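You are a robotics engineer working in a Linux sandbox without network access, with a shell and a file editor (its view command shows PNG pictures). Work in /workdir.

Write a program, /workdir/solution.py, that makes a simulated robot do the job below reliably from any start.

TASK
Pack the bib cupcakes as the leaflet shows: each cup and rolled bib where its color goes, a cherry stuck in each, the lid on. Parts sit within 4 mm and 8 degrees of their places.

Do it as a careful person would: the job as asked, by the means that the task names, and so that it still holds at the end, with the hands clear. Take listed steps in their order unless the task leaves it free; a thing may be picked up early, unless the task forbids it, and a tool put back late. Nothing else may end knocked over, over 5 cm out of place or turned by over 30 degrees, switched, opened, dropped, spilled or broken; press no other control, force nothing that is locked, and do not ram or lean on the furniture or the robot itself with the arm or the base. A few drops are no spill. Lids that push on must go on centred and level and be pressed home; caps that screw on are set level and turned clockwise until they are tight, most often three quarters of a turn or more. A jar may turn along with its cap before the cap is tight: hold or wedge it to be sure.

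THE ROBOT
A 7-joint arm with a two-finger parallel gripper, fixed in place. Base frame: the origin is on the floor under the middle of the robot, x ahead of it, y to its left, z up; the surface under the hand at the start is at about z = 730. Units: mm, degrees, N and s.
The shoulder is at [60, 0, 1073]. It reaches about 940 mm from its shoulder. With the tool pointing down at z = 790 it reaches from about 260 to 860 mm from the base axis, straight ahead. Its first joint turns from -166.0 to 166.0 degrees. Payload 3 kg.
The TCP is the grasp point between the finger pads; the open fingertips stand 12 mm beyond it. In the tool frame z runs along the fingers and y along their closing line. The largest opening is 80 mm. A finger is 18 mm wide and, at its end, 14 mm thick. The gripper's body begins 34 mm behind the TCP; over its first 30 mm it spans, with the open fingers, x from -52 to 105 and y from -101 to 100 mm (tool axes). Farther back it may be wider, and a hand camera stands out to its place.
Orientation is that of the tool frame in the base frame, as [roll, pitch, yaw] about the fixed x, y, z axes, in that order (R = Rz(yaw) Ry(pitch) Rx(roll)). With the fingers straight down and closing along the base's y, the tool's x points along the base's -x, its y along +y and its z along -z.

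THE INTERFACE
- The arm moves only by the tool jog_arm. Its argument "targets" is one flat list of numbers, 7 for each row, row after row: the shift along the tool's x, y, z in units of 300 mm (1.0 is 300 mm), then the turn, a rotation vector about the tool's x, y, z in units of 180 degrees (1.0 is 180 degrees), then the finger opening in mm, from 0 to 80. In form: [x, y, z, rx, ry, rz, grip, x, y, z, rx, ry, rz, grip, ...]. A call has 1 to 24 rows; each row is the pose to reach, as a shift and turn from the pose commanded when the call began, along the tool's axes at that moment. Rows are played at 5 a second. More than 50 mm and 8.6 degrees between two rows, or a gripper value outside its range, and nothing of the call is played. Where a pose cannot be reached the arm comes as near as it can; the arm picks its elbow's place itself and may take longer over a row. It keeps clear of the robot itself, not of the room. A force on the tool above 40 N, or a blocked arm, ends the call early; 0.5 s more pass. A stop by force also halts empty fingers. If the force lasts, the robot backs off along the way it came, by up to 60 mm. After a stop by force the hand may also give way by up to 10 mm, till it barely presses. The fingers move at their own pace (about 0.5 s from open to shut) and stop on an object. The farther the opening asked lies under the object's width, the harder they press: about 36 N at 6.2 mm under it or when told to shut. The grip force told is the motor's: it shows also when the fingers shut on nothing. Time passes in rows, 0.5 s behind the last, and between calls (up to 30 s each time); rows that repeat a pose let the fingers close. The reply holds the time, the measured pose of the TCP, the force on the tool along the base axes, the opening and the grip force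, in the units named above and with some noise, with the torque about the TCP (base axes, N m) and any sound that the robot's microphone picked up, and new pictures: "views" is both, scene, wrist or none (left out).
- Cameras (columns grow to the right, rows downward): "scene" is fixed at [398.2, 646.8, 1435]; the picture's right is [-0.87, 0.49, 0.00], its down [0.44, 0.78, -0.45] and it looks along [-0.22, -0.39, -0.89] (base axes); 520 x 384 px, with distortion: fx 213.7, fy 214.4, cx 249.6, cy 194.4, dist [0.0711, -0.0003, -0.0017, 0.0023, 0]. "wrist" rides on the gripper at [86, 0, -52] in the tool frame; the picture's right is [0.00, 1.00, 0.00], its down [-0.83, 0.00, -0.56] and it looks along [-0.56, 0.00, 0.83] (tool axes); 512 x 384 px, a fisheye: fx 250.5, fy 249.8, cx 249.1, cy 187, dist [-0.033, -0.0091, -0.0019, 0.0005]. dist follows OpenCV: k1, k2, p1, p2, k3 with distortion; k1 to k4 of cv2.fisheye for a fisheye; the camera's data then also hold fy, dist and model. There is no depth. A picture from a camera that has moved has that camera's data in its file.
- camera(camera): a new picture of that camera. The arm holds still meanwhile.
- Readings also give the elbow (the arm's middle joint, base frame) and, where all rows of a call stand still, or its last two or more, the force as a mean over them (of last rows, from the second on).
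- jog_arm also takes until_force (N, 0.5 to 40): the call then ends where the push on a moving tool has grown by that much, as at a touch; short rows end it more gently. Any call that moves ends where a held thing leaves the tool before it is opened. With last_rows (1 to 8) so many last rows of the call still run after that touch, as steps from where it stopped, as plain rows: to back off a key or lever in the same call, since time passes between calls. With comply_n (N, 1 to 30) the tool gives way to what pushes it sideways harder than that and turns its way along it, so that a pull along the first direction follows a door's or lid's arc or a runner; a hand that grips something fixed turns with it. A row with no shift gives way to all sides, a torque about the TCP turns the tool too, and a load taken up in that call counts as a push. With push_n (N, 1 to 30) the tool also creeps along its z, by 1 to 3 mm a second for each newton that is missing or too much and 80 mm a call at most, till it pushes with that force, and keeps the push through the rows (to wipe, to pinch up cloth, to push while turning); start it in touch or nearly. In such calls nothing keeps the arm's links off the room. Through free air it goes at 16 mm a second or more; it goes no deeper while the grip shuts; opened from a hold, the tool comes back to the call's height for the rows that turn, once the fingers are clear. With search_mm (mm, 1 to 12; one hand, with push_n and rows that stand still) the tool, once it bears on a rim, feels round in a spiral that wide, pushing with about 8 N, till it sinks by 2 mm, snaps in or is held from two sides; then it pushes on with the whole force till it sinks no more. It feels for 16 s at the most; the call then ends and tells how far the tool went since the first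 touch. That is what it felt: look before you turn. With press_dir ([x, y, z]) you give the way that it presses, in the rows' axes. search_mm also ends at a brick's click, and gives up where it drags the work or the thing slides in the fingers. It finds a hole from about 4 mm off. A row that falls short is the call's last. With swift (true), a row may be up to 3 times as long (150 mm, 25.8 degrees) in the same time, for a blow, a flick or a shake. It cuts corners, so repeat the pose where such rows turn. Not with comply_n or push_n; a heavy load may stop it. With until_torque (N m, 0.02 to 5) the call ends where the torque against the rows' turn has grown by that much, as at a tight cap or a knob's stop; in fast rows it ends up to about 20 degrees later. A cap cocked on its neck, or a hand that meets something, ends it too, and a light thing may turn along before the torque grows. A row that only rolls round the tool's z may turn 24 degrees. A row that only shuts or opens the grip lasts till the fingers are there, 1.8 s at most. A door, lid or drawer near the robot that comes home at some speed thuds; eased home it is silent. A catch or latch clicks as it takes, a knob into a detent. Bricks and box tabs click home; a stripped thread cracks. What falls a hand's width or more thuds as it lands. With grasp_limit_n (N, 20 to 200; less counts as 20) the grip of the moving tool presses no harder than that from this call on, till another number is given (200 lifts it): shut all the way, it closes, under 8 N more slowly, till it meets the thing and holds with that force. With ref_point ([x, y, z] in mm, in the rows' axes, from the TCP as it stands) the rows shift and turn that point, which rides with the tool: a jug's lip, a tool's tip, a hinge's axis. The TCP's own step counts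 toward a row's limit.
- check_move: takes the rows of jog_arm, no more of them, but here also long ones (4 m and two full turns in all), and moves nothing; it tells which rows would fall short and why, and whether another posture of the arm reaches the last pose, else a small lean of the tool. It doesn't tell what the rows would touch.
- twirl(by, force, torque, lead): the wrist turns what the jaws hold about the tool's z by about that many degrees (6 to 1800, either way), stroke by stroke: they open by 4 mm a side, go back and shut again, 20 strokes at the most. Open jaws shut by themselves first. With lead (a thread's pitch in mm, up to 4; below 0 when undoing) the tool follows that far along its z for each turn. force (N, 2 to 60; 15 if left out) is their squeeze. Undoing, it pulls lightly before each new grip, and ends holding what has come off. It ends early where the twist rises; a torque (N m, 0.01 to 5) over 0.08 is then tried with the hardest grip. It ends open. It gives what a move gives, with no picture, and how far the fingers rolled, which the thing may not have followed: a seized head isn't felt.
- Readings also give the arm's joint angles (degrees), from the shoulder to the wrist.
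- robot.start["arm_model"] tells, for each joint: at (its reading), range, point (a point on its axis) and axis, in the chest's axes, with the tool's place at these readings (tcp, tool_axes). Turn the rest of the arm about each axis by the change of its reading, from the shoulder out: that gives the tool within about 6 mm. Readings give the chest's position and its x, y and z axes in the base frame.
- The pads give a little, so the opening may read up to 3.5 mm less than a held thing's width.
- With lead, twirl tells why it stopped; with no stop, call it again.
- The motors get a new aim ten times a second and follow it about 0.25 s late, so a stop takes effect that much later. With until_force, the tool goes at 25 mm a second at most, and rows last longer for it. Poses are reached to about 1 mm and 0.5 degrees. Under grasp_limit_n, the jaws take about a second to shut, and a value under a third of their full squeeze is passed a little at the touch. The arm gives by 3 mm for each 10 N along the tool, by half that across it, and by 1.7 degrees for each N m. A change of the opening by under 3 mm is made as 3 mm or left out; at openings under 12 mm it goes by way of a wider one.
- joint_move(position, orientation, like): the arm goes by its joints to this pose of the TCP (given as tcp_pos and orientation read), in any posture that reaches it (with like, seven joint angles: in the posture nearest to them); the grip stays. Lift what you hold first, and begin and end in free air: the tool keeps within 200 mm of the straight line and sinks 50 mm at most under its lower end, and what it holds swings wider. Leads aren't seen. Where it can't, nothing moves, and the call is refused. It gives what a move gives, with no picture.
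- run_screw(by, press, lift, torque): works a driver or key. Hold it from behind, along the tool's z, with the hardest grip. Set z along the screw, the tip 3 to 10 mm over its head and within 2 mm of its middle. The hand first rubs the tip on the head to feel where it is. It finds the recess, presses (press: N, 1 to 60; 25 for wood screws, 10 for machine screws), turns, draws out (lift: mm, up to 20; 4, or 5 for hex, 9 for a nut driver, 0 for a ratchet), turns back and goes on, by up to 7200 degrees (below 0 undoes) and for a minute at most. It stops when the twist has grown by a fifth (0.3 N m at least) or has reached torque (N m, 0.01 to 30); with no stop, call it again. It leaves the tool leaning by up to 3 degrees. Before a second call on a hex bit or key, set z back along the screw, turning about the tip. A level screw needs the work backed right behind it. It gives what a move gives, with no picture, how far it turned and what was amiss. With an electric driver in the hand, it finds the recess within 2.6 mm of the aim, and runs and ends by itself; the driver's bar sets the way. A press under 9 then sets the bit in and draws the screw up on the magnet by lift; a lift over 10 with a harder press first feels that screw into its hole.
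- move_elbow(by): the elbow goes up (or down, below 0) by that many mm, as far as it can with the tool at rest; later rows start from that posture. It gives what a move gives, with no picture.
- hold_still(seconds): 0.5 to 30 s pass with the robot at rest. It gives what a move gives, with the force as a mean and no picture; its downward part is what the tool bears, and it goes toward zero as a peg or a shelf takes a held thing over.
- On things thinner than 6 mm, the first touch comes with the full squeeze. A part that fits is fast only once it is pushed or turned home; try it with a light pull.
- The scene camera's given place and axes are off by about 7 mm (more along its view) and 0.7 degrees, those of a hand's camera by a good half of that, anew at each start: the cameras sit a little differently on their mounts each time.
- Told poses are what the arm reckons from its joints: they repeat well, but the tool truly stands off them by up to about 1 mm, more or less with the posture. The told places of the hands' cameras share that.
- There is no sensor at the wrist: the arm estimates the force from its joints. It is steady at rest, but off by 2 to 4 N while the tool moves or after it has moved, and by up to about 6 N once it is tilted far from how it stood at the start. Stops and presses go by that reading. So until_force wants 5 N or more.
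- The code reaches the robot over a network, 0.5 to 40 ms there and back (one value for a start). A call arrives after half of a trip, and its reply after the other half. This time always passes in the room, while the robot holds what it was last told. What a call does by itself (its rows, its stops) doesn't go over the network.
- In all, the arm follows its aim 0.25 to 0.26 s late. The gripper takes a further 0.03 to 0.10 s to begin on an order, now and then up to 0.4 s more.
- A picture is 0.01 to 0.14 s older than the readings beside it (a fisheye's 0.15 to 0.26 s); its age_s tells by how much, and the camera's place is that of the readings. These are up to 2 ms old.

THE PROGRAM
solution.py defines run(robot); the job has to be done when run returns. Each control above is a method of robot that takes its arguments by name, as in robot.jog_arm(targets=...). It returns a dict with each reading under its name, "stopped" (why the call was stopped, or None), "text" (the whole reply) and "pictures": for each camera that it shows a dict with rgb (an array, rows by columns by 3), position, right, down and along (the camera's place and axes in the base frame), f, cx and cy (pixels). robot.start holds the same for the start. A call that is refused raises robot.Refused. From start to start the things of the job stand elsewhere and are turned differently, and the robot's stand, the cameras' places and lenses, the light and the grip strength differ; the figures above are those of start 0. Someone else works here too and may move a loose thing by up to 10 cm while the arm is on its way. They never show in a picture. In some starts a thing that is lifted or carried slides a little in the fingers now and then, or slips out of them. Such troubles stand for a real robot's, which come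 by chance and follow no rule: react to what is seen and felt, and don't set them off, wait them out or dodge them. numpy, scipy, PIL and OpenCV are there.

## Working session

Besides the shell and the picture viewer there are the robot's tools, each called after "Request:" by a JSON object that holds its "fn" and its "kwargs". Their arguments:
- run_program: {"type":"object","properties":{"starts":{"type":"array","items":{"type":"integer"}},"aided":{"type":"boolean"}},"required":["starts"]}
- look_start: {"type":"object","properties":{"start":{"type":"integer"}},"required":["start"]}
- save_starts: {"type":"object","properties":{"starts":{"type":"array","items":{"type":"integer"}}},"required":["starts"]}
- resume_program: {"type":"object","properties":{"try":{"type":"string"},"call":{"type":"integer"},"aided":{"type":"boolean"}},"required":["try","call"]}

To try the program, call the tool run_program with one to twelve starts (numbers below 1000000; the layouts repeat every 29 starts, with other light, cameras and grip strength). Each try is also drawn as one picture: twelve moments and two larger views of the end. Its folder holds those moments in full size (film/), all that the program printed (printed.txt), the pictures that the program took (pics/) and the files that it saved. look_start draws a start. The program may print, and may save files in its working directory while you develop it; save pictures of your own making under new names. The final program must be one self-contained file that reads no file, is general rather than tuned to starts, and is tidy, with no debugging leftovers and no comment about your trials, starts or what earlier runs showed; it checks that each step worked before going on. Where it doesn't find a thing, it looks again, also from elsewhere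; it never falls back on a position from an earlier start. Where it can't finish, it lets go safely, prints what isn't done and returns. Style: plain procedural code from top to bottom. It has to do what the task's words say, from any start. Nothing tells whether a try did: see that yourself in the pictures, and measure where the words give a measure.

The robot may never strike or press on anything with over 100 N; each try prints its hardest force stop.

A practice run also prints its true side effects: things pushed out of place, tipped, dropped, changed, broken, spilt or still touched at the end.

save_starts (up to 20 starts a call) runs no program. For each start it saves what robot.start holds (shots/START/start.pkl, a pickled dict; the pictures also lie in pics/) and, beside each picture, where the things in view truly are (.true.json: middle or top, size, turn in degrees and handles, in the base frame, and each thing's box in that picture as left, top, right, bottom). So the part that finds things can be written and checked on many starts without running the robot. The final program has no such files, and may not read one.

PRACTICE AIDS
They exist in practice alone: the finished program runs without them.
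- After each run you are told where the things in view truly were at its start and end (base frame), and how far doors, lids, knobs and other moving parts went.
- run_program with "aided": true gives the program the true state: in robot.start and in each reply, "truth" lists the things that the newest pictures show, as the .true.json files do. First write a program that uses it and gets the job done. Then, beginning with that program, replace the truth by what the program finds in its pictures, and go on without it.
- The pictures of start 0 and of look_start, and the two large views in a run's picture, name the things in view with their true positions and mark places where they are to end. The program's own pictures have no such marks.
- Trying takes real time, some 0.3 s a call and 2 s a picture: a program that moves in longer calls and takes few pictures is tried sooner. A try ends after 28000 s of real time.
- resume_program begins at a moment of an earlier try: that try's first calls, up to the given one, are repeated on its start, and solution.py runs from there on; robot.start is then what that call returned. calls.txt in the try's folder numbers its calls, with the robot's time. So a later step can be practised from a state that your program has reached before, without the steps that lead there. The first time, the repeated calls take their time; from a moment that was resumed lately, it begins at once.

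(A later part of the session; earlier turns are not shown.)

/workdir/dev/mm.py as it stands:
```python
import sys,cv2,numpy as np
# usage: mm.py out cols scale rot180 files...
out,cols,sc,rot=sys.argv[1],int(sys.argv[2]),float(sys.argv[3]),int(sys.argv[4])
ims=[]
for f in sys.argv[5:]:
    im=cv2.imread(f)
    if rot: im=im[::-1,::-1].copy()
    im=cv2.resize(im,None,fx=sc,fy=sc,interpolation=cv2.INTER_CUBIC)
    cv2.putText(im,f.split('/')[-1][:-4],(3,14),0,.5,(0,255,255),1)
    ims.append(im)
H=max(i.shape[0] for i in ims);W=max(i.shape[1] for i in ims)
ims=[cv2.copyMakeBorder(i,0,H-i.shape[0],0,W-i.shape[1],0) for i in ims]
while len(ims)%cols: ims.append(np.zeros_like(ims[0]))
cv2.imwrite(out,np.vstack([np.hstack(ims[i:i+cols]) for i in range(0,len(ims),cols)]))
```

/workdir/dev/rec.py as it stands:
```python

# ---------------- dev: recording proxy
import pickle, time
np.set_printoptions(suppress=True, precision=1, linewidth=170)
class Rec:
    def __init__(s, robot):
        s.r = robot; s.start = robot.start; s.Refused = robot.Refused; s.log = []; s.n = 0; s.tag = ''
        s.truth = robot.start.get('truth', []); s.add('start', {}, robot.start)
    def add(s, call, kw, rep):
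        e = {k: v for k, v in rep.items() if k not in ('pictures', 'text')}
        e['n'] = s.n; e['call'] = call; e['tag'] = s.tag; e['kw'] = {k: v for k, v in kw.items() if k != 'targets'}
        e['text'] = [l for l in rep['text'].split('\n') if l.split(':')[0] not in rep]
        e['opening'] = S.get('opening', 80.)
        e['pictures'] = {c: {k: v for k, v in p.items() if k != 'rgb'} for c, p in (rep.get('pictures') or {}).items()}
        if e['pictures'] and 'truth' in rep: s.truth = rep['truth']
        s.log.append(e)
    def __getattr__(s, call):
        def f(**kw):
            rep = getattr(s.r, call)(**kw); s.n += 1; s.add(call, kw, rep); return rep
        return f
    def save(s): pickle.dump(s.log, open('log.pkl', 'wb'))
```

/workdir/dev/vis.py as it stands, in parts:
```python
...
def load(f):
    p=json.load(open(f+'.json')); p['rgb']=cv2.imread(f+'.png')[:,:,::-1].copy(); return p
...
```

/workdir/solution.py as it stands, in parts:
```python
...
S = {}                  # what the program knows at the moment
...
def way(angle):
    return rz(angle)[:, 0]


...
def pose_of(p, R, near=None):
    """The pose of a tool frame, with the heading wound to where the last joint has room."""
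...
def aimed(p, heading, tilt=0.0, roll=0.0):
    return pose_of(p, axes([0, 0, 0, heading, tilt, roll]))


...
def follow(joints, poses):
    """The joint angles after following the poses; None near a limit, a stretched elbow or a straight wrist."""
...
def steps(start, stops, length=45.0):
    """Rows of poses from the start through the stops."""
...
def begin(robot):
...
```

```bash
cd /workdir; cat > dev/k1.py <<'EOF'
import sys; sys.path.insert(0,'.')
import solution as s,pickle,numpy as np,time
class R: start=pickle.load(open('shots/0/start.pkl','rb'))
s.begin(R); s.S['slack']=-100
for r,az,t in((450,0,0),(600,0,39),(600,5,39),(600,20,39),(600,45,39),(600,90,39),(600,135,39),(600,180,39),(750,0,39),(750,10,39),(750,40,39),(750,90,39)):
    j=s.S['joints']; q=s.S['pose']; out=[]; mx=0;m6=99
    for row in s.steps(q,[s.aimed(s.way(36)*r+s.UP*900,36+az),s.aimed(s.way(36)*r+s.UP*900,36+az,t),s.aimed(s.way(36)*r+s.UP*800,36+az,t),s.aimed(s.way(36)*r+s.UP*900,36+az,t),q]):
        j2=s.follow(j,[row])
        if j2 is None: out.append('fail');break
        mx=max(mx,abs(j2-j).max()); j=j2; m6=min(m6,j[5])
        if row[2]<801: out.append(j.round())
    print(r,az,t,out,j.round(),round(mx),round(m6))
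L=pickle.load(open('runs/008_start14/log.pkl','rb'))
for l in L: print(l[0],l[1]['joint angles'],l[1]['tcp_pos'],s.pose_of(np.array(l[1]['tcp_pos']),s.Rotation.from_euler('xyz',l[1]['orientation'],degrees=True).as_matrix())[3:].round())
EOF
python dev/k1.py; cat runs/007_start14/printed.txt | tail -30 | cut -c1-220
```

```text
450 0 0 [array([ 44.,  13.,  -3., 155.,   3.,  13.,   3.])] [ 41. -15.  -1. 144.  -0.  52.  41.] 7 13
600 0 39 [array([ 57.,  37., -18., 141.,  -7., -36.,  18.])] [ 162.   27. -123.  142.   27.   57.   20.] 27 -36
600 5 39 [array([ 32.,  35.,   8., 142.,   4., -36.,  -8.])] [ 155.   34. -117.  141.   35.   61.   14.] 44 -36
600 20 39 [array([-19.,  62.,  64., 136.,  40., -39., -88.])] [ -16.   33.   75.  111.  145.  -65. -107.] 31 -65
600 45 39 [array([  12.,   31.,   27.,  127.,   98.,   15., -143.])] [ 18. -16.  22. 143.   8.  52.  35.] 21 6
600 90 39 [array([  20.,   32.,   11.,  120.,   50.,   45., -137.])] [ 17. -16.  23. 143.   8.  52.  35.] 13 20
600 135 39 [array([  28.,   41.,    5.,  101.,   23.,   71., -153.])] [ 22. -16.  18. 143.   6.  52.  36.] 11 27
600 180 39 [array([  39.,   46.,    0.,   89.,    2.,   83., -178.])] [ 29. -15.  12. 143.   4.  52.  38.] 11 31
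750 0 39 [array([ 44.,  46.,  -7., 112.,  -4., -17.,  10.])] [ 74. -18. -33. 143. -12.  53.  50.] 13 -17
750 10 39 [array([ 27.,  47.,  13., 112.,   4., -17., -18.])] [ 77. -18. -35. 143. -13.  53.  51.] 12 -17
750 40 39 [array([  5.,  52.,  38., 107.,  30.,   2., -82.])] [ 53. -15. -12. 143.  -4.  52.  44.] 13 2
750 90 39 [array([  13.,   55.,   24.,   84.,   25.,   52., -115.])] [ 30. -15.  10. 143.   3.  52.  38.] 11 22
held [25.5, 39.0, 6.8, 92.5, -5.6, 48.7, 4.5] [652.9, 360.2, 869.6] [30.  0.  0.]
over [15.8, 12.6, 25.2, 146.0, -14.2, 23.3, -62.7] [390.1, 310.8, 836.5] [116.  -0.   0.]
in [18.8, 18.2, 20.9, 144.7, -20.5, 19.2, -58.0] [391.7, 311.6, 805.7] [116.  -0.  -0.]
out [12.6, 5.0, 30.0, 146.5, -4.9, 29.3, -69.5] [390.2, 310.5, 879.9] [116.   0.  -0.]
pulled [11.5, 5.0, 31.0, 146.5, -5.1, 29.4, -69.4] [390.2, 310.2, 880.5] [116.   0.  -0.]
dropped [5.7, 4.7, 10.0, 141.6, -1.8, 33.6, 17.1] [520.0, 130.2, 900.8] [-0.  0. -0.]
hover [37.4, 47.3, -23.3, 111.3, -28.3, -17.0, 44.0] [714.0, 243.3, 805.2] [13. 39. -0.]
held [36.1, 41.2, -21.3, 114.3, -28.5, -14.1, 41.8] [711.8, 244.1, 843.3] [13. 39.  0.]
over [3.1, 33.3, 53.5, 128.7, -62.0, 75.3, -17.3] [386.1, 317.6, 835.0] [116. -39.  -0.]
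in [5.6, 38.3, 50.6, 127.1, -66.1, 75.6, -14.1] [386.7, 319.2, 804.7] [116. -39.  -0.]
out [-1.8, 25.8, 58.4, 130.5, -56.6, 75.5, -22.7] [389.6, 310.7, 879.8] [116. -39.   0.]
lid held [45.1, 35.0, 33.6, 100.0, -46.7, 41.0, 64.7] [266.4, 678.6, 935.2] [40. 20.  0.]
lid over [1.5, 10.4, 47.9, 153.7, 12.5, 1.0, -36.2] [363.3, 361.8, 871.3] [71. 20.  0.]
lid on [-9.7, -12.5, 63.3, 150.3, 48.2, 22.7, -59.4] [363.6, 361.5, 949.6] [71. 20. -0.]
[-315.1  -45.1]
cherry cmd [653.2 360.  772.5] off [-513.   111.3   68.2] F [-1.18, -0.04, 2.84] w 0.0 15.3 []
up cmd [653.2 360.  799.5] off [-503.2  101.7   65. ] F [-0.95, -1.16, 2.82] w 0.0 15.0 []
    1 over rolled bib [391.0, 311.0, 765.0] -69.0 0
down 0 cmd [390.2 310.5 830.3] off [-118.7  -62.3  -76.3] F [-0.78, 0.19, 2.57] w 0.0 16.0 []
down -4 cmd [390.2 310.5 826.3] off [-120.   -60.8  -75.4] F [-1.08, 0.42, 2.51] w 0.0 15.3 []
down -8 cmd [390.2 310.5 822.3] off [-121.5  -59.9  -73.6] F [-0.24, -0.91, 5.88] w 0.0 15.6 []
down -12 cmd [390.2 310.5 818.3] off [-121.5  -59.6  -70.7] F [2.41, -4.11, 11.77] w 0.0 15.8 []
down -16 cmd [390.2 310.5 814.3] off [-121.4  -59.5  -66.8] F [4.24, -7.22, 22.82] w 0.0 15.6 []
down -20 cmd [390.2 310.5 810.3] off [-121.4  -59.5  -62.8] F [8.53, -13.11, 31.06] w 0.0 15.7 []
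STOPPED stopped in row 3: the force on the tool passed its limit at 43 N (the readings are from after the stop); the commanded pose is now the measured one [269.1, 250.5, 748.1] [0.6, -1.3, 5.4]
down -23 cmd [269.1 250.5 748.1] off [0. 0. 0.] F [0.6, -1.3, 5.4] w 0.4 0.8 []
Traceback (most recent call last):
  File "solution.py", line 44, in run
    for z in(0,-4,-8,-12,-16,-20,-23,-25,-27,-29): go(P+Z*(63+37.3+z),step=2,hold=3); say('down %d'%z)
                                                   ~~^^^^^^^^^^^^^^^^^^^^^^^^^^^^^^^
  File "solution.py", line 21, in go
    r=S['robot'].jog_arm(targets=[float(x) for x in rows],**kw)
Refused: row 1 steps farther than a row can; nothing moved
```

Request:
{"fn": "run_program", "kwargs": {"starts": [29,30,31,32,33,34,35,36,37,38,39,40], "aided": true}}

```text
start 29: the program crashed; ended at 2 s after 2 calls; force stops 0; side effects: none; picture: runs/010_start29/film.png
truly, at the start (base frame, mm): cupcake box middle [387.0, 505.0, 748.0], turned 91.0 degrees; card insert middle [129.0, 689.0, 759.0], turned -44.0 degrees; clear lid middle [262.0, 828.0, 783.0], turned -44.0 degrees; baking cup middle [472.0, 306.0, 754.0], turned -45.0 degrees; rolled bib middle [663.0, 380.0, 763.0], turned -45.0 degrees; felt cherry pick middle [661.0, 500.0, 757.0], turned -45.0 degrees; baking cup middle [596.0, 185.0, 754.0], turned 56.0 degrees; rolled bib middle [564.0, 380.0, 763.0], turned 27.0 degrees; felt cherry pick middle [750.0, 338.0, 741.0], turned -16.0 degrees; baking cup middle [597.0, 314.0, 754.0], turned -45.0 degrees; rolled bib middle [530.0, 247.0, 763.0], turned 95.0 degrees; felt cherry pick middle [743.0, 418.0, 757.0], turned -45.0 degrees; baking cup middle [605.0, 439.0, 754.0], turned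 -45.0 degrees; rolled bib middle [681.0, 251.0, 763.0], turned -177.0 degrees; felt cherry pick middle [710.0, 325.0, 741.0], turned -103.0 degrees; bib tray middle [626.0, 343.0, 739.0], turned -45.0 degrees
truly, at the end (base frame, mm): cupcake box middle [387.0, 505.0, 748.0], turned 91.0 degrees; card insert middle [129.0, 689.0, 759.0], turned -44.0 degrees; clear lid middle [262.0, 828.0, 783.0], turned -44.0 degrees; baking cup middle [472.0, 306.0, 754.0], turned -45.0 degrees; rolled bib middle [663.0, 380.0, 763.0], turned -45.0 degrees; felt cherry pick middle [661.0, 500.0, 757.0], turned -45.0 degrees; baking cup middle [596.0, 185.0, 754.0], turned 56.0 degrees; rolled bib middle [564.0, 380.0, 763.0], turned 27.0 degrees; felt cherry pick middle [750.0, 338.0, 741.0], turned -16.0 degrees; baking cup middle [597.0, 314.0, 754.0], turned -45.0 degrees; rolled bib middle [530.0, 247.0, 763.0], turned 95.0 degrees; felt cherry pick middle [743.0, 418.0, 757.0], turned -45.0 degrees; baking cup middle [605.0, 439.0, 754.0], turned -45.0 degrees; rolled bib middle [681.0, 251.0, 763.0], turned -177.0 degrees; felt cherry pick middle [710.0, 325.0, 741.0], turned -103.0 degrees; bib tray middle [626.0, 343.0, 739.0], turned -45.0 degrees
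Traceback (most recent call last):
  File "solution.py", line 353, in run
    sv(bearing(S['pose']))
    ~~^^^^^^^^^^^^^^^^^^^^
  File "solution.py", line 350, in sv
    view('survey',[aimed(np.r_[way(b)[:2]*r,1060],b)])
    ~~~~^^^^^^^^^^^^^^^^^^^^^^^^^^^^^^^^^^^^^^^^^^^^^^
  File "solution.py", line 343, in view
    try: travel(q); snap(tag); return True
                    ~~~~^^^^^
  File "solution.py", line 338, in snap
    S['robot'].tag=tag; note(S['robot'].camera(camera='wrist'))
                        ~~~~^^^^^^^^^^^^^^^^^^^^^^^^^^^^^^^^^^^
  File "solution.py", line 268, in note
    R = Rotation.from_euler("xyz", reply["orientation"], degrees=True).as_matrix()
                                   ~~~~~^^^^^^^^^^^^^^^
KeyError: 'orientation'

start 30: the program crashed; ended at 2 s after 2 calls; force stops 0; side effects: none; picture: runs/010_start30/film.png
truly, at the start (base frame, mm): cupcake box middle [446.0, 438.0, 748.0], turned 128.0 degrees; card insert middle [110.0, 611.0, 757.0], turned 58.0 degrees; clear lid middle [334.0, 689.0, 783.0], turned -47.0 degrees; baking cup middle [496.0, 207.0, 754.0], turned -47.0 degrees; rolled bib middle [689.0, 276.0, 763.0], turned -47.0 degrees; felt cherry pick middle [690.0, 395.0, 757.0], turned -47.0 degrees; baking cup middle [610.0, 87.0, 754.0], turned -47.0 degrees; rolled bib middle [557.0, 282.0, 763.0], turned 9.0 degrees; felt cherry pick middle [772.0, 271.0, 741.0], turned -176.0 degrees; baking cup middle [619.0, 228.0, 754.0], turned 7.0 degrees; rolled bib middle [550.0, 132.0, 763.0], turned 57.0 degrees; felt cherry pick middle [813.0, 238.0, 744.0], turned -114.0 degrees; baking cup middle [632.0, 336.0, 754.0], turned -47.0 degrees; rolled bib middle [683.0, 168.0, 763.0],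 turned -102.0 degrees; felt cherry pick middle [755.0, 187.0, 744.0], turned -121.0 degrees; bib tray middle [651.0, 240.0, 739.0], turned -47.0 degrees
truly, at the end (base frame, mm): cupcake box middle [446.0, 438.0, 748.0], turned 128.0 degrees; card insert middle [110.0, 611.0, 757.0], turned 58.0 degrees; clear lid middle [334.0, 689.0, 783.0], turned -47.0 degrees; baking cup middle [496.0, 207.0, 754.0], turned -47.0 degrees; rolled bib middle [689.0, 276.0, 763.0], turned -47.0 degrees; felt cherry pick middle [690.0, 395.0, 757.0], turned -47.0 degrees; baking cup middle [610.0, 87.0, 754.0], turned -47.0 degrees; rolled bib middle [557.0, 282.0, 763.0], turned 9.0 degrees; felt cherry pick middle [772.0, 271.0, 741.0], turned -176.0 degrees; baking cup middle [619.0, 228.0, 754.0], turned 7.0 degrees; rolled bib middle [550.0, 132.0, 763.0], turned 57.0 degrees; felt cherry pick middle [813.0, 238.0, 744.0], turned -114.0 degrees; baking cup middle [632.0, 336.0, 754.0], turned -47.0 degrees; rolled bib middle [683.0, 168.0, 763.0], turned -102.0 degrees; felt cherry pick middle [755.0, 187.0, 744.0], turned -121.0 degrees
Traceback (most recent call last):
  File "solution.py", line 353, in run
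    sv(bearing(S['pose']))
    ~~^^^^^^^^^^^^^^^^^^^^
  File "solution.py", line 350, in sv
    view('survey',[aimed(np.r_[way(b)[:2]*r,1060],b)])
    ~~~~^^^^^^^^^^^^^^^^^^^^^^^^^^^^^^^^^^^^^^^^^^^^^^
  File "solution.py", line 343, in view
    try: travel(q); snap(tag); return True
                    ~~~~^^^^^
  File "solution.py", line 338, in snap
    S['robot'].tag=tag; note(S['robot'].camera(camera='wrist'))
                        ~~~~^^^^^^^^^^^^^^^^^^^^^^^^^^^^^^^^^^^
  File "solution.py", line 268, in note
    R = Rotation.from_euler("xyz", reply["orientation"], degrees=True).as_matrix()
                                   ~~~~~^^^^^^^^^^^^^^^
KeyError: 'orientation'

start 31: the program crashed; ended at 3 s after 2 calls; force stops 0; side effects: none; picture: runs/010_start31/film.png
truly, at the start (base frame, mm): cupcake box middle [377.0, 544.0, 748.0], turned 170.0 degrees; card insert middle [123.0, 687.0, 759.0], turned -53.0 degrees; clear lid middle [277.0, 802.0, 783.0], turned -53.0 degrees; baking cup middle [467.0, 318.0, 754.0], turned 91.0 degrees; rolled bib middle [658.0, 366.0, 763.0], turned 65.0 degrees; felt cherry pick middle [620.0, 496.0, 741.0], turned 134.0 degrees; baking cup middle [606.0, 177.0, 754.0], turned -24.0 degrees; rolled bib middle [538.0, 373.0, 763.0], turned 25.0 degrees; felt cherry pick middle [686.0, 434.0, 741.0], turned -143.0 degrees; baking cup middle [597.0, 314.0, 754.0], turned -45.0 degrees; rolled bib middle [563.0, 242.0, 763.0], turned -146.0 degrees; felt cherry pick middle [699.0, 302.0, 741.0], turned 176.0 degrees; baking cup middle [605.0, 439.0, 754.0], turned -45.0 degrees; rolled bib middle [655.0, 255.0, 763.0], turned 165.0 degrees; felt cherry pick middle [734.0, 375.0, 741.0],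 turned -133.0 degrees
truly, at the end (base frame, mm): cupcake box middle [377.0, 544.0, 748.0], turned 170.0 degrees; card insert middle [123.0, 687.0, 759.0], turned -53.0 degrees; clear lid middle [277.0, 802.0, 783.0], turned -53.0 degrees; baking cup middle [467.0, 318.0, 754.0], turned 91.0 degrees; rolled bib middle [658.0, 366.0, 763.0], turned 65.0 degrees; felt cherry pick middle [620.0, 496.0, 741.0], turned 134.0 degrees; baking cup middle [606.0, 177.0, 754.0], turned -24.0 degrees; rolled bib middle [538.0, 373.0, 763.0], turned 25.0 degrees; felt cherry pick middle [686.0, 434.0, 741.0], turned -143.0 degrees; baking cup middle [597.0, 314.0, 754.0], turned -45.0 degrees; rolled bib middle [563.0, 242.0, 763.0], turned -146.0 degrees; felt cherry pick middle [699.0, 302.0, 741.0], turned 176.0 degrees; baking cup middle [605.0, 439.0, 754.0], turned -45.0 degrees; rolled bib middle [655.0, 255.0, 763.0], turned 165.0 degrees; felt cherry pick middle [734.0, 375.0, 741.0], turned -133.0 degrees
Traceback (most recent call last):
  File "solution.py", line 353, in run
    sv(bearing(S['pose']))
    ~~^^^^^^^^^^^^^^^^^^^^
  File "solution.py", line 350, in sv
    view('survey',[aimed(np.r_[way(b)[:2]*r,1060],b)])
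    ~~~~^^^^^^^^^^^^^^^^^^^^^^^^^^^^^^^^^^^^^^^^^^^^^^
  File "solution.py", line 343, in view
    try: travel(q); snap(tag); return True
                    ~~~~^^^^^
  File "solution.py", line 338, in snap
    S['robot'].tag=tag; note(S['robot'].camera(camera='wrist'))
                        ~~~~^^^^^^^^^^^^^^^^^^^^^^^^^^^^^^^^^^^
  File "solution.py", line 268, in note
    R = Rotation.from_euler("xyz", reply["orientation"], degrees=True).as_matrix()
                                   ~~~~~^^^^^^^^^^^^^^^
KeyError: 'orientation'

start 32: the program crashed; ended at 2 s after 2 calls; force stops 0; side effects: none; picture: runs/010_start32/film.png
truly, at the start (base frame, mm): cupcake box middle [332.0, 527.0, 748.0], turned 40.0 degrees; card insert middle [88.0, 643.0, 759.0], turned -50.0 degrees; clear lid middle [237.0, 766.0, 783.0], turned -50.0 degrees; baking cup middle [401.0, 306.0, 754.0], turned -45.0 degrees; rolled bib middle [596.0, 361.0, 763.0], turned 45.0 degrees; felt cherry pick middle [590.0, 500.0, 757.0], turned -45.0 degrees; baking cup middle [571.0, 233.0, 754.0], turned -120.0 degrees; rolled bib middle [467.0, 373.0, 763.0], turned 25.0 degrees; felt cherry pick middle [631.0, 458.0, 757.0], turned -45.0 degrees; baking cup middle [526.0, 314.0, 754.0], turned -45.0 degrees; rolled bib middle [460.0, 247.0, 763.0], turned 95.0 degrees; felt cherry pick middle [672.0, 418.0, 757.0], turned -45.0 degrees; baking cup middle [522.0, 445.0, 754.0], turned -14.0 degrees; rolled bib middle [638.0, 279.0, 763.0], turned -62.0 degrees; felt cherry pick middle [662.0, 341.0, 741.0], turned 123.0 degrees; bib tray middle [555.0, 343.0, 739.0], turned -45.0 degrees
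truly, at the end (base frame, mm): cupcake box middle [332.0, 527.0, 748.0], turned 40.0 degrees; card insert middle [88.0, 643.0, 759.0], turned -50.0 degrees; clear lid middle [237.0, 766.0, 783.0], turned -50.0 degrees; baking cup middle [401.0, 306.0, 754.0], turned -45.0 degrees; rolled bib middle [596.0, 361.0, 763.0], turned 45.0 degrees; felt cherry pick middle [590.0, 500.0, 757.0], turned -45.0 degrees; baking cup middle [571.0, 233.0, 754.0], turned -120.0 degrees; rolled bib middle [467.0, 373.0, 763.0], turned 25.0 degrees; felt cherry pick middle [631.0, 458.0, 757.0], turned -45.0 degrees; baking cup middle [526.0, 314.0, 754.0], turned -45.0 degrees; rolled bib middle [460.0, 247.0, 763.0], turned 95.0 degrees; felt cherry pick middle [672.0, 418.0, 757.0], turned -45.0 degrees; baking cup middle [522.0, 445.0, 754.0], turned -14.0 degrees; rolled bib middle [638.0, 279.0, 763.0], turned -62.0 degrees; felt cherry pick middle [662.0, 341.0, 741.0], turned 123.0 degrees; bib tray middle [555.0, 343.0, 739.0], turned -45.0 degrees
Traceback (most recent call last):
  File "solution.py", line 353, in run
    sv(bearing(S['pose']))
    ~~^^^^^^^^^^^^^^^^^^^^
  File "solution.py", line 350, in sv
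    view('survey',[aimed(np.r_[way(b)[:2]*r,1060],b)])
    ~~~~^^^^^^^^^^^^^^^^^^^^^^^^^^^^^^^^^^^^^^^^^^^^^^
  File "solution.py", line 343, in view
    try: travel(q); snap(tag); return True
                    ~~~~^^^^^
  File "solution.py", line 338, in snap
    S['robot'].tag=tag; note(S['robot'].camera(camera='wrist'))
                        ~~~~^^^^^^^^^^^^^^^^^^^^^^^^^^^^^^^^^^^
  File "solution.py", line 268, in note
    R = Rotation.from_euler("xyz", reply["orientation"], degrees=True).as_matrix()
                                   ~~~~~^^^^^^^^^^^^^^^
KeyError: 'orientation'

start 33: the program crashed; ended at 2 s after 2 calls; force stops 0; side effects: none; picture: runs/010_start33/film.png
truly, at the start (base frame, mm): cupcake box middle [344.0, 576.0, 748.0], turned -106.0 degrees; card insert middle [95.0, 718.0, 759.0], turned -52.0 degrees; clear lid middle [248.0, 837.0, 783.0], turned -52.0 degrees; baking cup middle [444.0, 323.0, 754.0], turned -45.0 degrees; rolled bib middle [623.0, 385.0, 763.0], turned -105.0 degrees; felt cherry pick middle [663.0, 443.0, 741.0], turned 43.0 degrees; baking cup middle [580.0, 212.0, 754.0], turned -144.0 degrees; rolled bib middle [530.0, 393.0, 763.0], turned -48.0 degrees; felt cherry pick middle [664.0, 337.0, 741.0], turned 114.0 degrees; baking cup middle [569.0, 331.0, 754.0], turned -45.0 degrees; rolled bib middle [503.0, 264.0, 763.0], turned 95.0 degrees; felt cherry pick middle [745.0, 361.0, 741.0], turned 39.0 degrees; baking cup middle [577.0, 456.0, 754.0], turned -45.0 degrees; rolled bib middle [628.0, 272.0, 763.0], turned 165.0 degrees; felt cherry pick middle [725.0, 325.0, 741.0], turned 124.0 degrees; bib tray middle [598.0, 360.0, 739.0], turned -45.0 degrees
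truly, at the end (base frame, mm): cupcake box middle [344.0, 576.0, 748.0], turned -106.0 degrees; card insert middle [95.0, 718.0, 759.0], turned -52.0 degrees; clear lid middle [248.0, 837.0, 783.0], turned -52.0 degrees; baking cup middle [444.0, 323.0, 754.0], turned -45.0 degrees; rolled bib middle [623.0, 385.0, 763.0], turned -105.0 degrees; felt cherry pick middle [663.0, 443.0, 741.0], turned 43.0 degrees; baking cup middle [580.0, 212.0, 754.0], turned -144.0 degrees; rolled bib middle [530.0, 393.0, 763.0], turned -48.0 degrees; felt cherry pick middle [664.0, 337.0, 741.0], turned 114.0 degrees; baking cup middle [569.0, 331.0, 754.0], turned -45.0 degrees; rolled bib middle [503.0, 264.0, 763.0], turned 95.0 degrees; felt cherry pick middle [745.0, 361.0, 741.0], turned 39.0 degrees; baking cup middle [577.0, 456.0, 754.0], turned -45.0 degrees; rolled bib middle [628.0, 272.0, 763.0], turned 165.0 degrees; felt cherry pick middle [725.0, 325.0, 741.0], turned 124.0 degrees; bib tray middle [598.0, 360.0, 739.0], turned -45.0 degrees
Traceback (most recent call last):
  File "solution.py", line 353, in run
    sv(bearing(S['pose']))
    ~~^^^^^^^^^^^^^^^^^^^^
  File "solution.py", line 350, in sv
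    view('survey',[aimed(np.r_[way(b)[:2]*r,1060],b)])
    ~~~~^^^^^^^^^^^^^^^^^^^^^^^^^^^^^^^^^^^^^^^^^^^^^^
  File "solution.py", line 343, in view
    try: travel(q); snap(tag); return True
                    ~~~~^^^^^
  File "solution.py", line 338, in snap
    S['robot'].tag=tag; note(S['robot'].camera(camera='wrist'))
                        ~~~~^^^^^^^^^^^^^^^^^^^^^^^^^^^^^^^^^^^
  File "solution.py", line 268, in note
    R = Rotation.from_euler("xyz", reply["orientation"], degrees=True).as_matrix()
                                   ~~~~~^^^^^^^^^^^^^^^
KeyError: 'orientation'

start 34: the program crashed; ended at 3 s after 2 calls; force stops 0; side effects: none; picture: runs/010_start34/film.png
truly, at the start (base frame, mm): cupcake box middle [368.0, 553.0, 748.0], turned 107.0 degrees; card insert middle [172.0, 700.0, 759.0], turned -44.0 degrees; clear lid middle [306.0, 839.0, 783.0], turned -44.0 degrees; baking cup middle [507.0, 342.0, 754.0], turned -45.0 degrees; rolled bib middle [699.0, 416.0, 763.0], turned -45.0 degrees; felt cherry pick middle [768.0, 372.0, 741.0], turned 165.0 degrees; baking cup middle [615.0, 201.0, 754.0], turned -19.0 degrees; rolled bib middle [573.0, 408.0, 763.0], turned 25.0 degrees; felt cherry pick middle [682.0, 511.0, 741.0], turned 53.0 degrees; baking cup middle [632.0, 349.0, 754.0], turned -45.0 degrees; rolled bib middle [566.0, 283.0, 763.0], turned 95.0 degrees; felt cherry pick middle [743.0, 437.0, 741.0], turned -174.0 degrees; baking cup middle [643.0, 462.0, 754.0], turned 135.0 degrees; rolled bib middle [691.0, 291.0, 763.0], turned 165.0 degrees; felt cherry pick middle [713.0, 475.0, 741.0], turned 6.0 degrees; lid tray middle [241.0, 772.0, 736.0], turned -44.0 degrees
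truly, at the end (base frame, mm): cupcake box middle [368.0, 553.0, 748.0], turned 107.0 degrees; card insert middle [172.0, 700.0, 759.0], turned -44.0 degrees; clear lid middle [306.0, 839.0, 783.0], turned -44.0 degrees; baking cup middle [507.0, 342.0, 754.0], turned -45.0 degrees; rolled bib middle [699.0, 416.0, 763.0], turned -45.0 degrees; felt cherry pick middle [768.0, 372.0, 741.0], turned 165.0 degrees; baking cup middle [615.0, 201.0, 754.0], turned -19.0 degrees; rolled bib middle [573.0, 408.0, 763.0], turned 25.0 degrees; felt cherry pick middle [682.0, 511.0, 741.0], turned 53.0 degrees; baking cup middle [632.0, 349.0, 754.0], turned -45.0 degrees; rolled bib middle [566.0, 283.0, 763.0], turned 95.0 degrees; felt cherry pick middle [743.0, 437.0, 741.0], turned -174.0 degrees; baking cup middle [643.0, 462.0, 754.0], turned 135.0 degrees; rolled bib middle [691.0, 291.0, 763.0], turned 165.0 degrees; felt cherry pick middle [713.0, 475.0, 741.0], turned 6.0 degrees
Traceback (most recent call last):
  File "solution.py", line 353, in run
    sv(bearing(S['pose']))
    ~~^^^^^^^^^^^^^^^^^^^^
  File "solution.py", line 350, in sv
    view('survey',[aimed(np.r_[way(b)[:2]*r,1060],b)])
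    ~~~~^^^^^^^^^^^^^^^^^^^^^^^^^^^^^^^^^^^^^^^^^^^^^^
  File "solution.py", line 343, in view
    try: travel(q); snap(tag); return True
                    ~~~~^^^^^
  File "solution.py", line 338, in snap
    S['robot'].tag=tag; note(S['robot'].camera(camera='wrist'))
                        ~~~~^^^^^^^^^^^^^^^^^^^^^^^^^^^^^^^^^^^
  File "solution.py", line 268, in note
    R = Rotation.from_euler("xyz", reply["orientation"], degrees=True).as_matrix()
                                   ~~~~~^^^^^^^^^^^^^^^
KeyError: 'orientation'

start 35: the program crashed; ended at 2 s after 2 calls; force stops 0; side effects: none; picture: runs/010_start35/film.png
truly, at the start (base frame, mm): cupcake box middle [281.0, 506.0, 748.0], turned 133.0 degrees; card insert middle [30.0, 619.0, 759.0], turned -45.0 degrees; clear lid middle [166.0, 756.0, 783.0], turned -45.0 degrees; baking cup middle [519.0, 424.0, 754.0], turned 38.0 degrees; rolled bib middle [557.0, 345.0, 763.0], turned -45.0 degrees; felt cherry pick middle [582.0, 268.0, 741.0], turned 171.0 degrees; baking cup middle [470.0, 177.0, 754.0], turned -124.0 degrees; rolled bib middle [389.0, 314.0, 763.0], turned -156.0 degrees; felt cherry pick middle [596.0, 423.0, 757.0], turned -45.0 degrees; baking cup middle [502.0, 291.0, 754.0], turned -114.0 degrees; rolled bib middle [351.0, 254.0, 763.0], turned 49.0 degrees; felt cherry pick middle [637.0, 382.0, 757.0], turned -45.0 degrees; baking cup middle [624.0, 309.0, 754.0], turned -146.0 degrees; rolled bib middle [549.0, 220.0, 763.0], turned 165.0 degrees; felt cherry pick middle [678.0, 341.0, 757.0], turned -45.0 degrees; bib tray middle [520.0, 308.0, 739.0], turned -45.0 degrees
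truly, at the end (base frame, mm): cupcake box middle [281.0, 506.0, 748.0], turned 133.0 degrees; card insert middle [30.0, 619.0, 759.0], turned -45.0 degrees; clear lid middle [166.0, 756.0, 783.0], turned -45.0 degrees; baking cup middle [519.0, 424.0, 754.0], turned 38.0 degrees; rolled bib middle [557.0, 345.0, 763.0], turned -45.0 degrees; felt cherry pick middle [582.0, 268.0, 741.0], turned 171.0 degrees; baking cup middle [470.0, 177.0, 754.0], turned -124.0 degrees; rolled bib middle [389.0, 314.0, 763.0], turned -156.0 degrees; felt cherry pick middle [596.0, 423.0, 757.0], turned -45.0 degrees; baking cup middle [502.0, 291.0, 754.0], turned -114.0 degrees; rolled bib middle [351.0, 254.0, 763.0], turned 49.0 degrees; felt cherry pick middle [637.0, 382.0, 757.0], turned -45.0 degrees; baking cup middle [624.0, 309.0, 754.0], turned -146.0 degrees; rolled bib middle [549.0, 220.0, 763.0], turned 165.0 degrees; felt cherry pick middle [678.0, 341.0, 757.0], turned -45.0 degrees; bib tray middle [520.0, 308.0, 739.0], turned -45.0 degrees
Traceback (most recent call last):
  File "solution.py", line 353, in run
    sv(bearing(S['pose']))
    ~~^^^^^^^^^^^^^^^^^^^^
  File "solution.py", line 350, in sv
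    view('survey',[aimed(np.r_[way(b)[:2]*r,1060],b)])
    ~~~~^^^^^^^^^^^^^^^^^^^^^^^^^^^^^^^^^^^^^^^^^^^^^^
  File "solution.py", line 343, in view
    try: travel(q); snap(tag); return True
                    ~~~~^^^^^
  File "solution.py", line 338, in snap
    S['robot'].tag=tag; note(S['robot'].camera(camera='wrist'))
                        ~~~~^^^^^^^^^^^^^^^^^^^^^^^^^^^^^^^^^^^
  File "solution.py", line 268, in note
    R = Rotation.from_euler("xyz", reply["orientation"], degrees=True).as_matrix()
                                   ~~~~~^^^^^^^^^^^^^^^
KeyError: 'orientation'

start 36: the program crashed; ended at 2 s after 2 calls; force stops 0; side effects: none; picture: runs/010_start36/film.png
truly, at the start (base frame, mm): cupcake box middle [596.0, 178.0, 748.0], turned -99.0 degrees; card insert middle [509.0, 467.0, 759.0], turned -90.0 degrees; clear lid middle [702.0, 467.0, 783.0], turned -90.0 degrees; baking cup middle [500.0, -17.0, 754.0], turned -90.0 degrees; rolled bib middle [670.0, -206.0, 763.0], turned -94.0 degrees; felt cherry pick middle [669.0, -84.0, 741.0], turned 122.0 degrees; baking cup middle [500.0, -183.0, 754.0], turned -90.0 degrees; rolled bib middle [577.0, -3.0, 763.0], turned -82.0 degrees; felt cherry pick middle [712.0, -85.0, 741.0], turned 133.0 degrees; baking cup middle [594.0, -100.0, 754.0], turned -90.0 degrees; rolled bib middle [490.0, -92.0, 763.0], turned -166.0 degrees; felt cherry pick middle [671.0, -10.0, 741.0], turned -75.0 degrees; baking cup middle [726.0, 2.0, 754.0], turned 87.0 degrees; rolled bib middle [704.0, -137.0, 763.0], turned 81.0 degrees; bib tray middle [635.0, -100.0, 739.0], turned -90.0 degrees
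truly, at the end (base frame, mm): cupcake box middle [596.0, 178.0, 748.0], turned -99.0 degrees; card insert middle [509.0, 467.0, 759.0], turned -90.0 degrees; clear lid middle [702.0, 467.0, 783.0], turned -90.0 degrees; baking cup middle [500.0, -17.0, 754.0], turned -90.0 degrees; rolled bib middle [670.0, -206.0, 763.0], turned -94.0 degrees; felt cherry pick middle [669.0, -84.0, 741.0], turned 122.0 degrees; baking cup middle [500.0, -183.0, 754.0], turned -90.0 degrees; rolled bib middle [577.0, -3.0, 763.0], turned -82.0 degrees; felt cherry pick middle [712.0, -85.0, 741.0], turned 133.0 degrees; baking cup middle [594.0, -100.0, 754.0], turned -90.0 degrees; rolled bib middle [490.0, -92.0, 763.0], turned -166.0 degrees; felt cherry pick middle [671.0, -10.0, 741.0], turned -75.0 degrees; baking cup middle [726.0, 2.0, 754.0], turned 87.0 degrees; rolled bib middle [704.0, -137.0, 763.0], turned 81.0 degrees; bib tray middle [635.0, -100.0, 739.0], turned -90.0 degrees
Traceback (most recent call last):
  File "solution.py", line 353, in run
    sv(bearing(S['pose']))
    ~~^^^^^^^^^^^^^^^^^^^^
  File "solution.py", line 350, in sv
    view('survey',[aimed(np.r_[way(b)[:2]*r,1060],b)])
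    ~~~~^^^^^^^^^^^^^^^^^^^^^^^^^^^^^^^^^^^^^^^^^^^^^^
  File "solution.py", line 343, in view
    try: travel(q); snap(tag); return True
                    ~~~~^^^^^
  File "solution.py", line 338, in snap
    S['robot'].tag=tag; note(S['robot'].camera(camera='wrist'))
                        ~~~~^^^^^^^^^^^^^^^^^^^^^^^^^^^^^^^^^^^
  File "solution.py", line 268, in note
    R = Rotation.from_euler("xyz", reply["orientation"], degrees=True).as_matrix()
                                   ~~~~~^^^^^^^^^^^^^^^
KeyError: 'orientation'

start 37: the program crashed; ended at 2 s after 2 calls; force stops 0; side effects: none; picture: runs/010_start37/film.png
truly, at the start (base frame, mm): cupcake box middle [408.0, 425.0, 748.0], turned -146.0 degrees; card insert middle [136.0, 614.0, 759.0], turned -45.0 degrees; clear lid middle [274.0, 749.0, 783.0], turned -45.0 degrees; baking cup middle [472.0, 235.0, 754.0], turned -45.0 degrees; rolled bib middle [663.0, 310.0, 763.0], turned -45.0 degrees; felt cherry pick middle [661.0, 429.0, 757.0], turned -45.0 degrees; baking cup middle [589.0, 118.0, 754.0], turned -45.0 degrees; rolled bib middle [538.0, 302.0, 763.0], turned 25.0 degrees; felt cherry pick middle [702.0, 388.0, 757.0], turned -45.0 degrees; baking cup middle [597.0, 243.0, 754.0], turned -45.0 degrees; rolled bib middle [530.0, 177.0, 763.0], turned 95.0 degrees; felt cherry pick middle [743.0, 347.0, 757.0], turned -45.0 degrees; baking cup middle [605.0, 368.0, 754.0], turned -45.0 degrees; rolled bib middle [715.0, 231.0, 763.0], turned 0.0 degrees; felt cherry pick middle [671.0, 180.0, 741.0], turned -79.0 degrees; bib tray middle [626.0, 272.0, 739.0], turned -45.0 degrees
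truly, at the end (base frame, mm): cupcake box middle [408.0, 425.0, 748.0], turned -146.0 degrees; card insert middle [136.0, 614.0, 759.0], turned -45.0 degrees; clear lid middle [274.0, 749.0, 783.0], turned -45.0 degrees; baking cup middle [472.0, 235.0, 754.0], turned -45.0 degrees; rolled bib middle [663.0, 310.0, 763.0], turned -45.0 degrees; felt cherry pick middle [661.0, 429.0, 757.0], turned -45.0 degrees; baking cup middle [589.0, 118.0, 754.0], turned -45.0 degrees; rolled bib middle [538.0, 302.0, 763.0], turned 25.0 degrees; felt cherry pick middle [702.0, 388.0, 757.0], turned -45.0 degrees; baking cup middle [597.0, 243.0, 754.0], turned -45.0 degrees; rolled bib middle [530.0, 177.0, 763.0], turned 95.0 degrees; felt cherry pick middle [743.0, 347.0, 757.0], turned -45.0 degrees; baking cup middle [605.0, 368.0, 754.0], turned -45.0 degrees; rolled bib middle [715.0, 231.0, 763.0], turned 0.0 degrees; felt cherry pick middle [671.0, 180.0, 741.0], turned -79.0 degrees
Traceback (most recent call last):
  File "solution.py", line 353, in run
    sv(bearing(S['pose']))
    ~~^^^^^^^^^^^^^^^^^^^^
  File "solution.py", line 350, in sv
    view('survey',[aimed(np.r_[way(b)[:2]*r,1060],b)])
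    ~~~~^^^^^^^^^^^^^^^^^^^^^^^^^^^^^^^^^^^^^^^^^^^^^^
  File "solution.py", line 343, in view
    try: travel(q); snap(tag); return True
                    ~~~~^^^^^
  File "solution.py", line 338, in snap
    S['robot'].tag=tag; note(S['robot'].camera(camera='wrist'))
                        ~~~~^^^^^^^^^^^^^^^^^^^^^^^^^^^^^^^^^^^
  File "solution.py", line 268, in note
    R = Rotation.from_euler("xyz", reply["orientation"], degrees=True).as_matrix()
                                   ~~~~~^^^^^^^^^^^^^^^
KeyError: 'orientation'

start 38: the program crashed; ended at 3 s after 2 calls; force stops 0; side effects: none; picture: runs/010_start38/film.png
truly, at the start (base frame, mm): cupcake box middle [402.0, 569.0, 748.0], turned 67.0 degrees; card insert middle [130.0, 644.0, 757.0], turned 128.0 degrees; clear lid middle [286.0, 803.0, 783.0], turned -44.0 degrees; baking cup middle [675.0, 271.0, 754.0], turned -4.0 degrees; rolled bib middle [663.0, 380.0, 763.0], turned -45.0 degrees; baking cup middle [589.0, 189.0, 754.0], turned -45.0 degrees; rolled bib middle [538.0, 373.0, 763.0], turned 25.0 degrees; felt cherry pick middle [457.0, 331.0, 741.0], turned 133.0 degrees; baking cup middle [597.0, 314.0, 754.0], turned -45.0 degrees; rolled bib middle [530.0, 247.0, 763.0], turned 95.0 degrees; baking cup middle [605.0, 439.0, 754.0], turned -45.0 degrees; rolled bib middle [745.0, 320.0, 763.0], turned 118.0 degrees
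truly, at the end (base frame, mm): cupcake box middle [402.0, 569.0, 748.0], turned 67.0 degrees; card insert middle [130.0, 644.0, 757.0], turned 128.0 degrees; clear lid middle [286.0, 803.0, 783.0], turned -44.0 degrees; baking cup middle [675.0, 271.0, 754.0], turned -4.0 degrees; rolled bib middle [663.0, 380.0, 763.0], turned -45.0 degrees; felt cherry pick middle [661.0, 500.0, 757.0], turned -45.0 degrees; baking cup middle [589.0, 189.0, 754.0], turned -45.0 degrees; rolled bib middle [538.0, 373.0, 763.0], turned 25.0 degrees; felt cherry pick middle [457.0, 331.0, 741.0], turned 133.0 degrees; baking cup middle [597.0, 314.0, 754.0], turned -45.0 degrees; rolled bib middle [530.0, 247.0, 763.0], turned 95.0 degrees; felt cherry pick middle [743.0, 418.0, 757.0], turned -45.0 degrees; baking cup middle [605.0, 439.0, 754.0], turned -45.0 degrees; rolled bib middle [745.0, 320.0, 763.0], turned 118.0 degrees; felt cherry pick middle [784.0, 376.0, 757.0], turned -45.0 degrees
Traceback (most recent call last):
  File "solution.py", line 353, in run
    sv(bearing(S['pose']))
    ~~^^^^^^^^^^^^^^^^^^^^
  File "solution.py", line 350, in sv
    view('survey',[aimed(np.r_[way(b)[:2]*r,1060],b)])
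    ~~~~^^^^^^^^^^^^^^^^^^^^^^^^^^^^^^^^^^^^^^^^^^^^^^
  File "solution.py", line 343, in view
    try: travel(q); snap(tag); return True
                    ~~~~^^^^^
  File "solution.py", line 338, in snap
    S['robot'].tag=tag; note(S['robot'].camera(camera='wrist'))
                        ~~~~^^^^^^^^^^^^^^^^^^^^^^^^^^^^^^^^^^^
  File "solution.py", line 268, in note
    R = Rotation.from_euler("xyz", reply["orientation"], degrees=True).as_matrix()
                                   ~~~~~^^^^^^^^^^^^^^^
KeyError: 'orientation'

start 39: the program crashed; ended at 3 s after 2 calls; force stops 0; side effects: none; picture: runs/010_start39/film.png
truly, at the start (base frame, mm): cupcake box middle [307.0, 570.0, 748.0], turned 149.0 degrees; card insert middle [66.0, 679.0, 759.0], turned -41.0 degrees; clear lid middle [193.0, 824.0, 783.0], turned -41.0 degrees; baking cup middle [401.0, 306.0, 754.0], turned -45.0 degrees; rolled bib middle [593.0, 380.0, 763.0], turned -45.0 degrees; felt cherry pick middle [647.0, 399.0, 741.0], turned 70.0 degrees; baking cup middle [518.0, 189.0, 754.0], turned -45.0 degrees; rolled bib middle [467.0, 373.0, 763.0], turned 25.0 degrees; felt cherry pick middle [612.0, 316.0, 741.0], turned 117.0 degrees; baking cup middle [526.0, 314.0, 754.0], turned -45.0 degrees; rolled bib middle [460.0, 247.0, 763.0], turned 95.0 degrees; felt cherry pick middle [652.0, 333.0, 741.0], turned -130.0 degrees; baking cup middle [534.0, 439.0, 754.0], turned -45.0 degrees; rolled bib middle [585.0, 255.0, 763.0], turned 165.0 degrees; felt cherry pick middle [674.0, 306.0, 741.0], turned 108.0 degrees; bib tray middle [555.0, 343.0, 739.0], turned -45.0 degrees
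truly, at the end (base frame, mm): cupcake box middle [307.0, 570.0, 748.0], turned 149.0 degrees; card insert middle [66.0, 679.0, 759.0], turned -41.0 degrees; clear lid middle [193.0, 824.0, 783.0], turned -41.0 degrees; baking cup middle [401.0, 306.0, 754.0], turned -45.0 degrees; rolled bib middle [593.0, 380.0, 763.0], turned -45.0 degrees; felt cherry pick middle [647.0, 399.0, 741.0], turned 70.0 degrees; baking cup middle [518.0, 189.0, 754.0], turned -45.0 degrees; rolled bib middle [467.0, 373.0, 763.0], turned 25.0 degrees; felt cherry pick middle [612.0, 316.0, 741.0], turned 117.0 degrees; baking cup middle [526.0, 314.0, 754.0], turned -45.0 degrees; rolled bib middle [460.0, 247.0, 763.0], turned 95.0 degrees; felt cherry pick middle [652.0, 333.0, 741.0], turned -130.0 degrees; baking cup middle [534.0, 439.0, 754.0], turned -45.0 degrees; rolled bib middle [585.0, 255.0, 763.0], turned 165.0 degrees; felt cherry pick middle [674.0, 306.0, 741.0], turned 108.0 degrees
Traceback (most recent call last):
  File "solution.py", line 353, in run
    sv(bearing(S['pose']))
    ~~^^^^^^^^^^^^^^^^^^^^
  File "solution.py", line 350, in sv
    view('survey',[aimed(np.r_[way(b)[:2]*r,1060],b)])
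    ~~~~^^^^^^^^^^^^^^^^^^^^^^^^^^^^^^^^^^^^^^^^^^^^^^
  File "solution.py", line 343, in view
    try: travel(q); snap(tag); return True
                    ~~~~^^^^^
  File "solution.py", line 338, in snap
    S['robot'].tag=tag; note(S['robot'].camera(camera='wrist'))
                        ~~~~^^^^^^^^^^^^^^^^^^^^^^^^^^^^^^^^^^^
  File "solution.py", line 268, in note
    R = Rotation.from_euler("xyz", reply["orientation"], degrees=True).as_matrix()
                                   ~~~~~^^^^^^^^^^^^^^^
KeyError: 'orientation'

start 40: the program crashed; ended at 3 s after 2 calls; force stops 0; side effects: none; picture: runs/010_start40/film.png
truly, at the start (base frame, mm): cupcake box middle [625.0, 107.0, 748.0], turned -71.0 degrees; card insert middle [518.0, 360.0, 759.0], turned -94.0 degrees; clear lid middle [711.0, 348.0, 783.0], turned -94.0 degrees; baking cup middle [500.0, -117.0, 754.0], turned -90.0 degrees; rolled bib middle [669.0, -185.0, 763.0], turned -83.0 degrees; felt cherry pick middle [770.0, -114.0, 757.0], turned -90.0 degrees; baking cup middle [500.0, -283.0, 754.0], turned -90.0 degrees; rolled bib middle [594.0, -117.0, 763.0], turned -20.0 degrees; felt cherry pick middle [770.0, -172.0, 757.0], turned -90.0 degrees; baking cup middle [594.0, -200.0, 754.0], turned -90.0 degrees; rolled bib middle [500.0, -200.0, 763.0], turned 50.0 degrees; felt cherry pick middle [723.0, -176.0, 741.0], turned -63.0 degrees; baking cup middle [688.0, -117.0, 754.0], turned -90.0 degrees; rolled bib middle [690.0, -289.0, 763.0], turned 23.0 degrees; felt cherry pick middle [580.0, -293.0, 741.0], turned -60.0 degrees
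truly, at the end (base frame, mm): cupcake box middle [625.0, 107.0, 748.0], turned -71.0 degrees; card insert middle [518.0, 360.0, 759.0], turned -94.0 degrees; clear lid middle [711.0, 348.0, 783.0], turned -94.0 degrees; baking cup middle [500.0, -117.0, 754.0], turned -90.0 degrees; rolled bib middle [669.0, -185.0, 763.0], turned -83.0 degrees; felt cherry pick middle [770.0, -114.0, 757.0], turned -90.0 degrees; baking cup middle [500.0, -283.0, 754.0], turned -90.0 degrees; rolled bib middle [594.0, -117.0, 763.0], turned -20.0 degrees; felt cherry pick middle [770.0, -172.0, 757.0], turned -90.0 degrees; baking cup middle [594.0, -200.0, 754.0], turned -90.0 degrees; rolled bib middle [500.0, -200.0, 763.0], turned 50.0 degrees; felt cherry pick middle [723.0, -176.0, 741.0], turned -63.0 degrees; baking cup middle [688.0, -117.0, 754.0], turned -90.0 degrees; rolled bib middle [690.0, -289.0, 763.0], turned 23.0 degrees; felt cherry pick middle [580.0, -293.0, 741.0], turned -60.0 degrees
Traceback (most recent call last):
  File "solution.py", line 353, in run
    sv(bearing(S['pose']))
    ~~^^^^^^^^^^^^^^^^^^^^
  File "solution.py", line 350, in sv
    view('survey',[aimed(np.r_[way(b)[:2]*r,1060],b)])
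    ~~~~^^^^^^^^^^^^^^^^^^^^^^^^^^^^^^^^^^^^^^^^^^^^^^
  File "solution.py", line 343, in view
    try: travel(q); snap(tag); return True
                    ~~~~^^^^^
  File "solution.py", line 338, in snap
    S['robot'].tag=tag; note(S['robot'].camera(camera='wrist'))
                        ~~~~^^^^^^^^^^^^^^^^^^^^^^^^^^^^^^^^^^^
  File "solution.py", line 268, in note
    R = Rotation.from_euler("xyz", reply["orientation"], degrees=True).as_matrix()
                                   ~~~~~^^^^^^^^^^^^^^^
KeyError: 'orientation'
```

```bash
cd /workdir; sed -i "s/S\['robot'\].tag=tag; note(S\['robot'\].camera(camera='wrist'))/S['robot'].tag=tag; S['robot'].camera(camera='wrist')/" dev/collect.py; cat src/a_head.py src/b_move.py dev/rec.py dev/collect.py > solution.py
```

```text
(no output)
```

Request:
{"fn": "run_program", "kwargs": {"starts": [29], "aided": true}}

```text
start 29: the program ran to its end; ended at 73 s after 49 calls; force stops 0; side effects: none; picture: runs/011_start29/film.png
truly, at the start (base frame, mm): cupcake box middle [387.0, 505.0, 748.0], turned 91.0 degrees; card insert middle [129.0, 689.0, 759.0], turned -44.0 degrees; clear lid middle [262.0, 828.0, 783.0], turned -44.0 degrees; baking cup middle [472.0, 306.0, 754.0], turned -45.0 degrees; rolled bib middle [663.0, 380.0, 763.0], turned -45.0 degrees; felt cherry pick middle [661.0, 500.0, 757.0], turned -45.0 degrees; baking cup middle [596.0, 185.0, 754.0], turned 56.0 degrees; rolled bib middle [564.0, 380.0, 763.0], turned 27.0 degrees; felt cherry pick middle [750.0, 338.0, 741.0], turned -16.0 degrees; baking cup middle [597.0, 314.0, 754.0], turned -45.0 degrees; rolled bib middle [530.0, 247.0, 763.0], turned 95.0 degrees; felt cherry pick middle [743.0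, 418.0, 757.0], turned -45.0 degrees; baking cup middle [605.0, 439.0, 754.0], turned -45.0 degrees; rolled bib middle [681.0, 251.0, 763.0], turned -177.0 degrees; felt cherry pick middle [710.0, 325.0, 741.0], turned -103.0 degrees; bib tray middle [626.0, 343.0, 739.0], turned -45.0 degrees
truly, at the end (base frame, mm): cupcake box middle [387.0, 505.0, 748.0], turned 91.0 degrees; card insert middle [129.0, 689.0, 759.0], turned -44.0 degrees; clear lid middle [262.0, 828.0, 783.0], turned -44.0 degrees; rolled bib middle [663.0, 380.0, 763.0], turned -45.0 degrees; felt cherry pick middle [661.0, 500.0, 757.0], turned -45.0 degrees; baking cup middle [596.0, 185.0, 754.0], turned 56.0 degrees; rolled bib middle [564.0, 380.0, 763.0], turned 27.0 degrees; felt cherry pick middle [750.0, 338.0, 741.0], turned -16.0 degrees; baking cup middle [597.0, 314.0, 754.0], turned -45.0 degrees; felt cherry pick middle [743.0, 418.0, 757.0], turned -45.0 degrees; baking cup middle [605.0, 439.0, 754.0], turned -45.0 degrees; rolled bib middle [681.0, 251.0, 763.0], turned -177.0 degrees; felt cherry pick middle [710.0, 325.0, 741.0], turned -103.0 degrees; bib tray middle [626.0, 343.0, 739.0], turned -45.0 degrees; bib cupcake leaflet middle [609.0, 794.0, 863.0], turned -45.0 degrees
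```

```bash
cd /workdir; cat runs/011_start29/printed.txt; python dev/mm.py dev/a.png 5 0.66 1 runs/011_start29/pics/*_wrist.png; python -c "
import pickle
L=pickle.load(open('runs/011_start29/log.pkl','rb'))
print([(e['n'],e['tag']) for e in L if e['pictures']]); print([t for t in L[-1]['truth'] if 'leaf' in t['name']])"
```

```text
[(0, ''), (2, 'survey'), (4, 'survey'), (6, 'survey'), (8, 'survey'), (10, 'insert'), (12, 'insert'), (15, 'insert'), (17, 'lid'), (19, 'lid'), (21, 'box'), (23, 'box'), (26, 'box'), (28, 'box'), (31, 'tray'), (33, 'tray'), (35, 'cup'), (37, 'cup'), (39, 'bib'), (41, 'bib'), (43, 'cherry'), (45, 'cherry'), (47, 'cherry'), (49, 'cherry')]
[]
```

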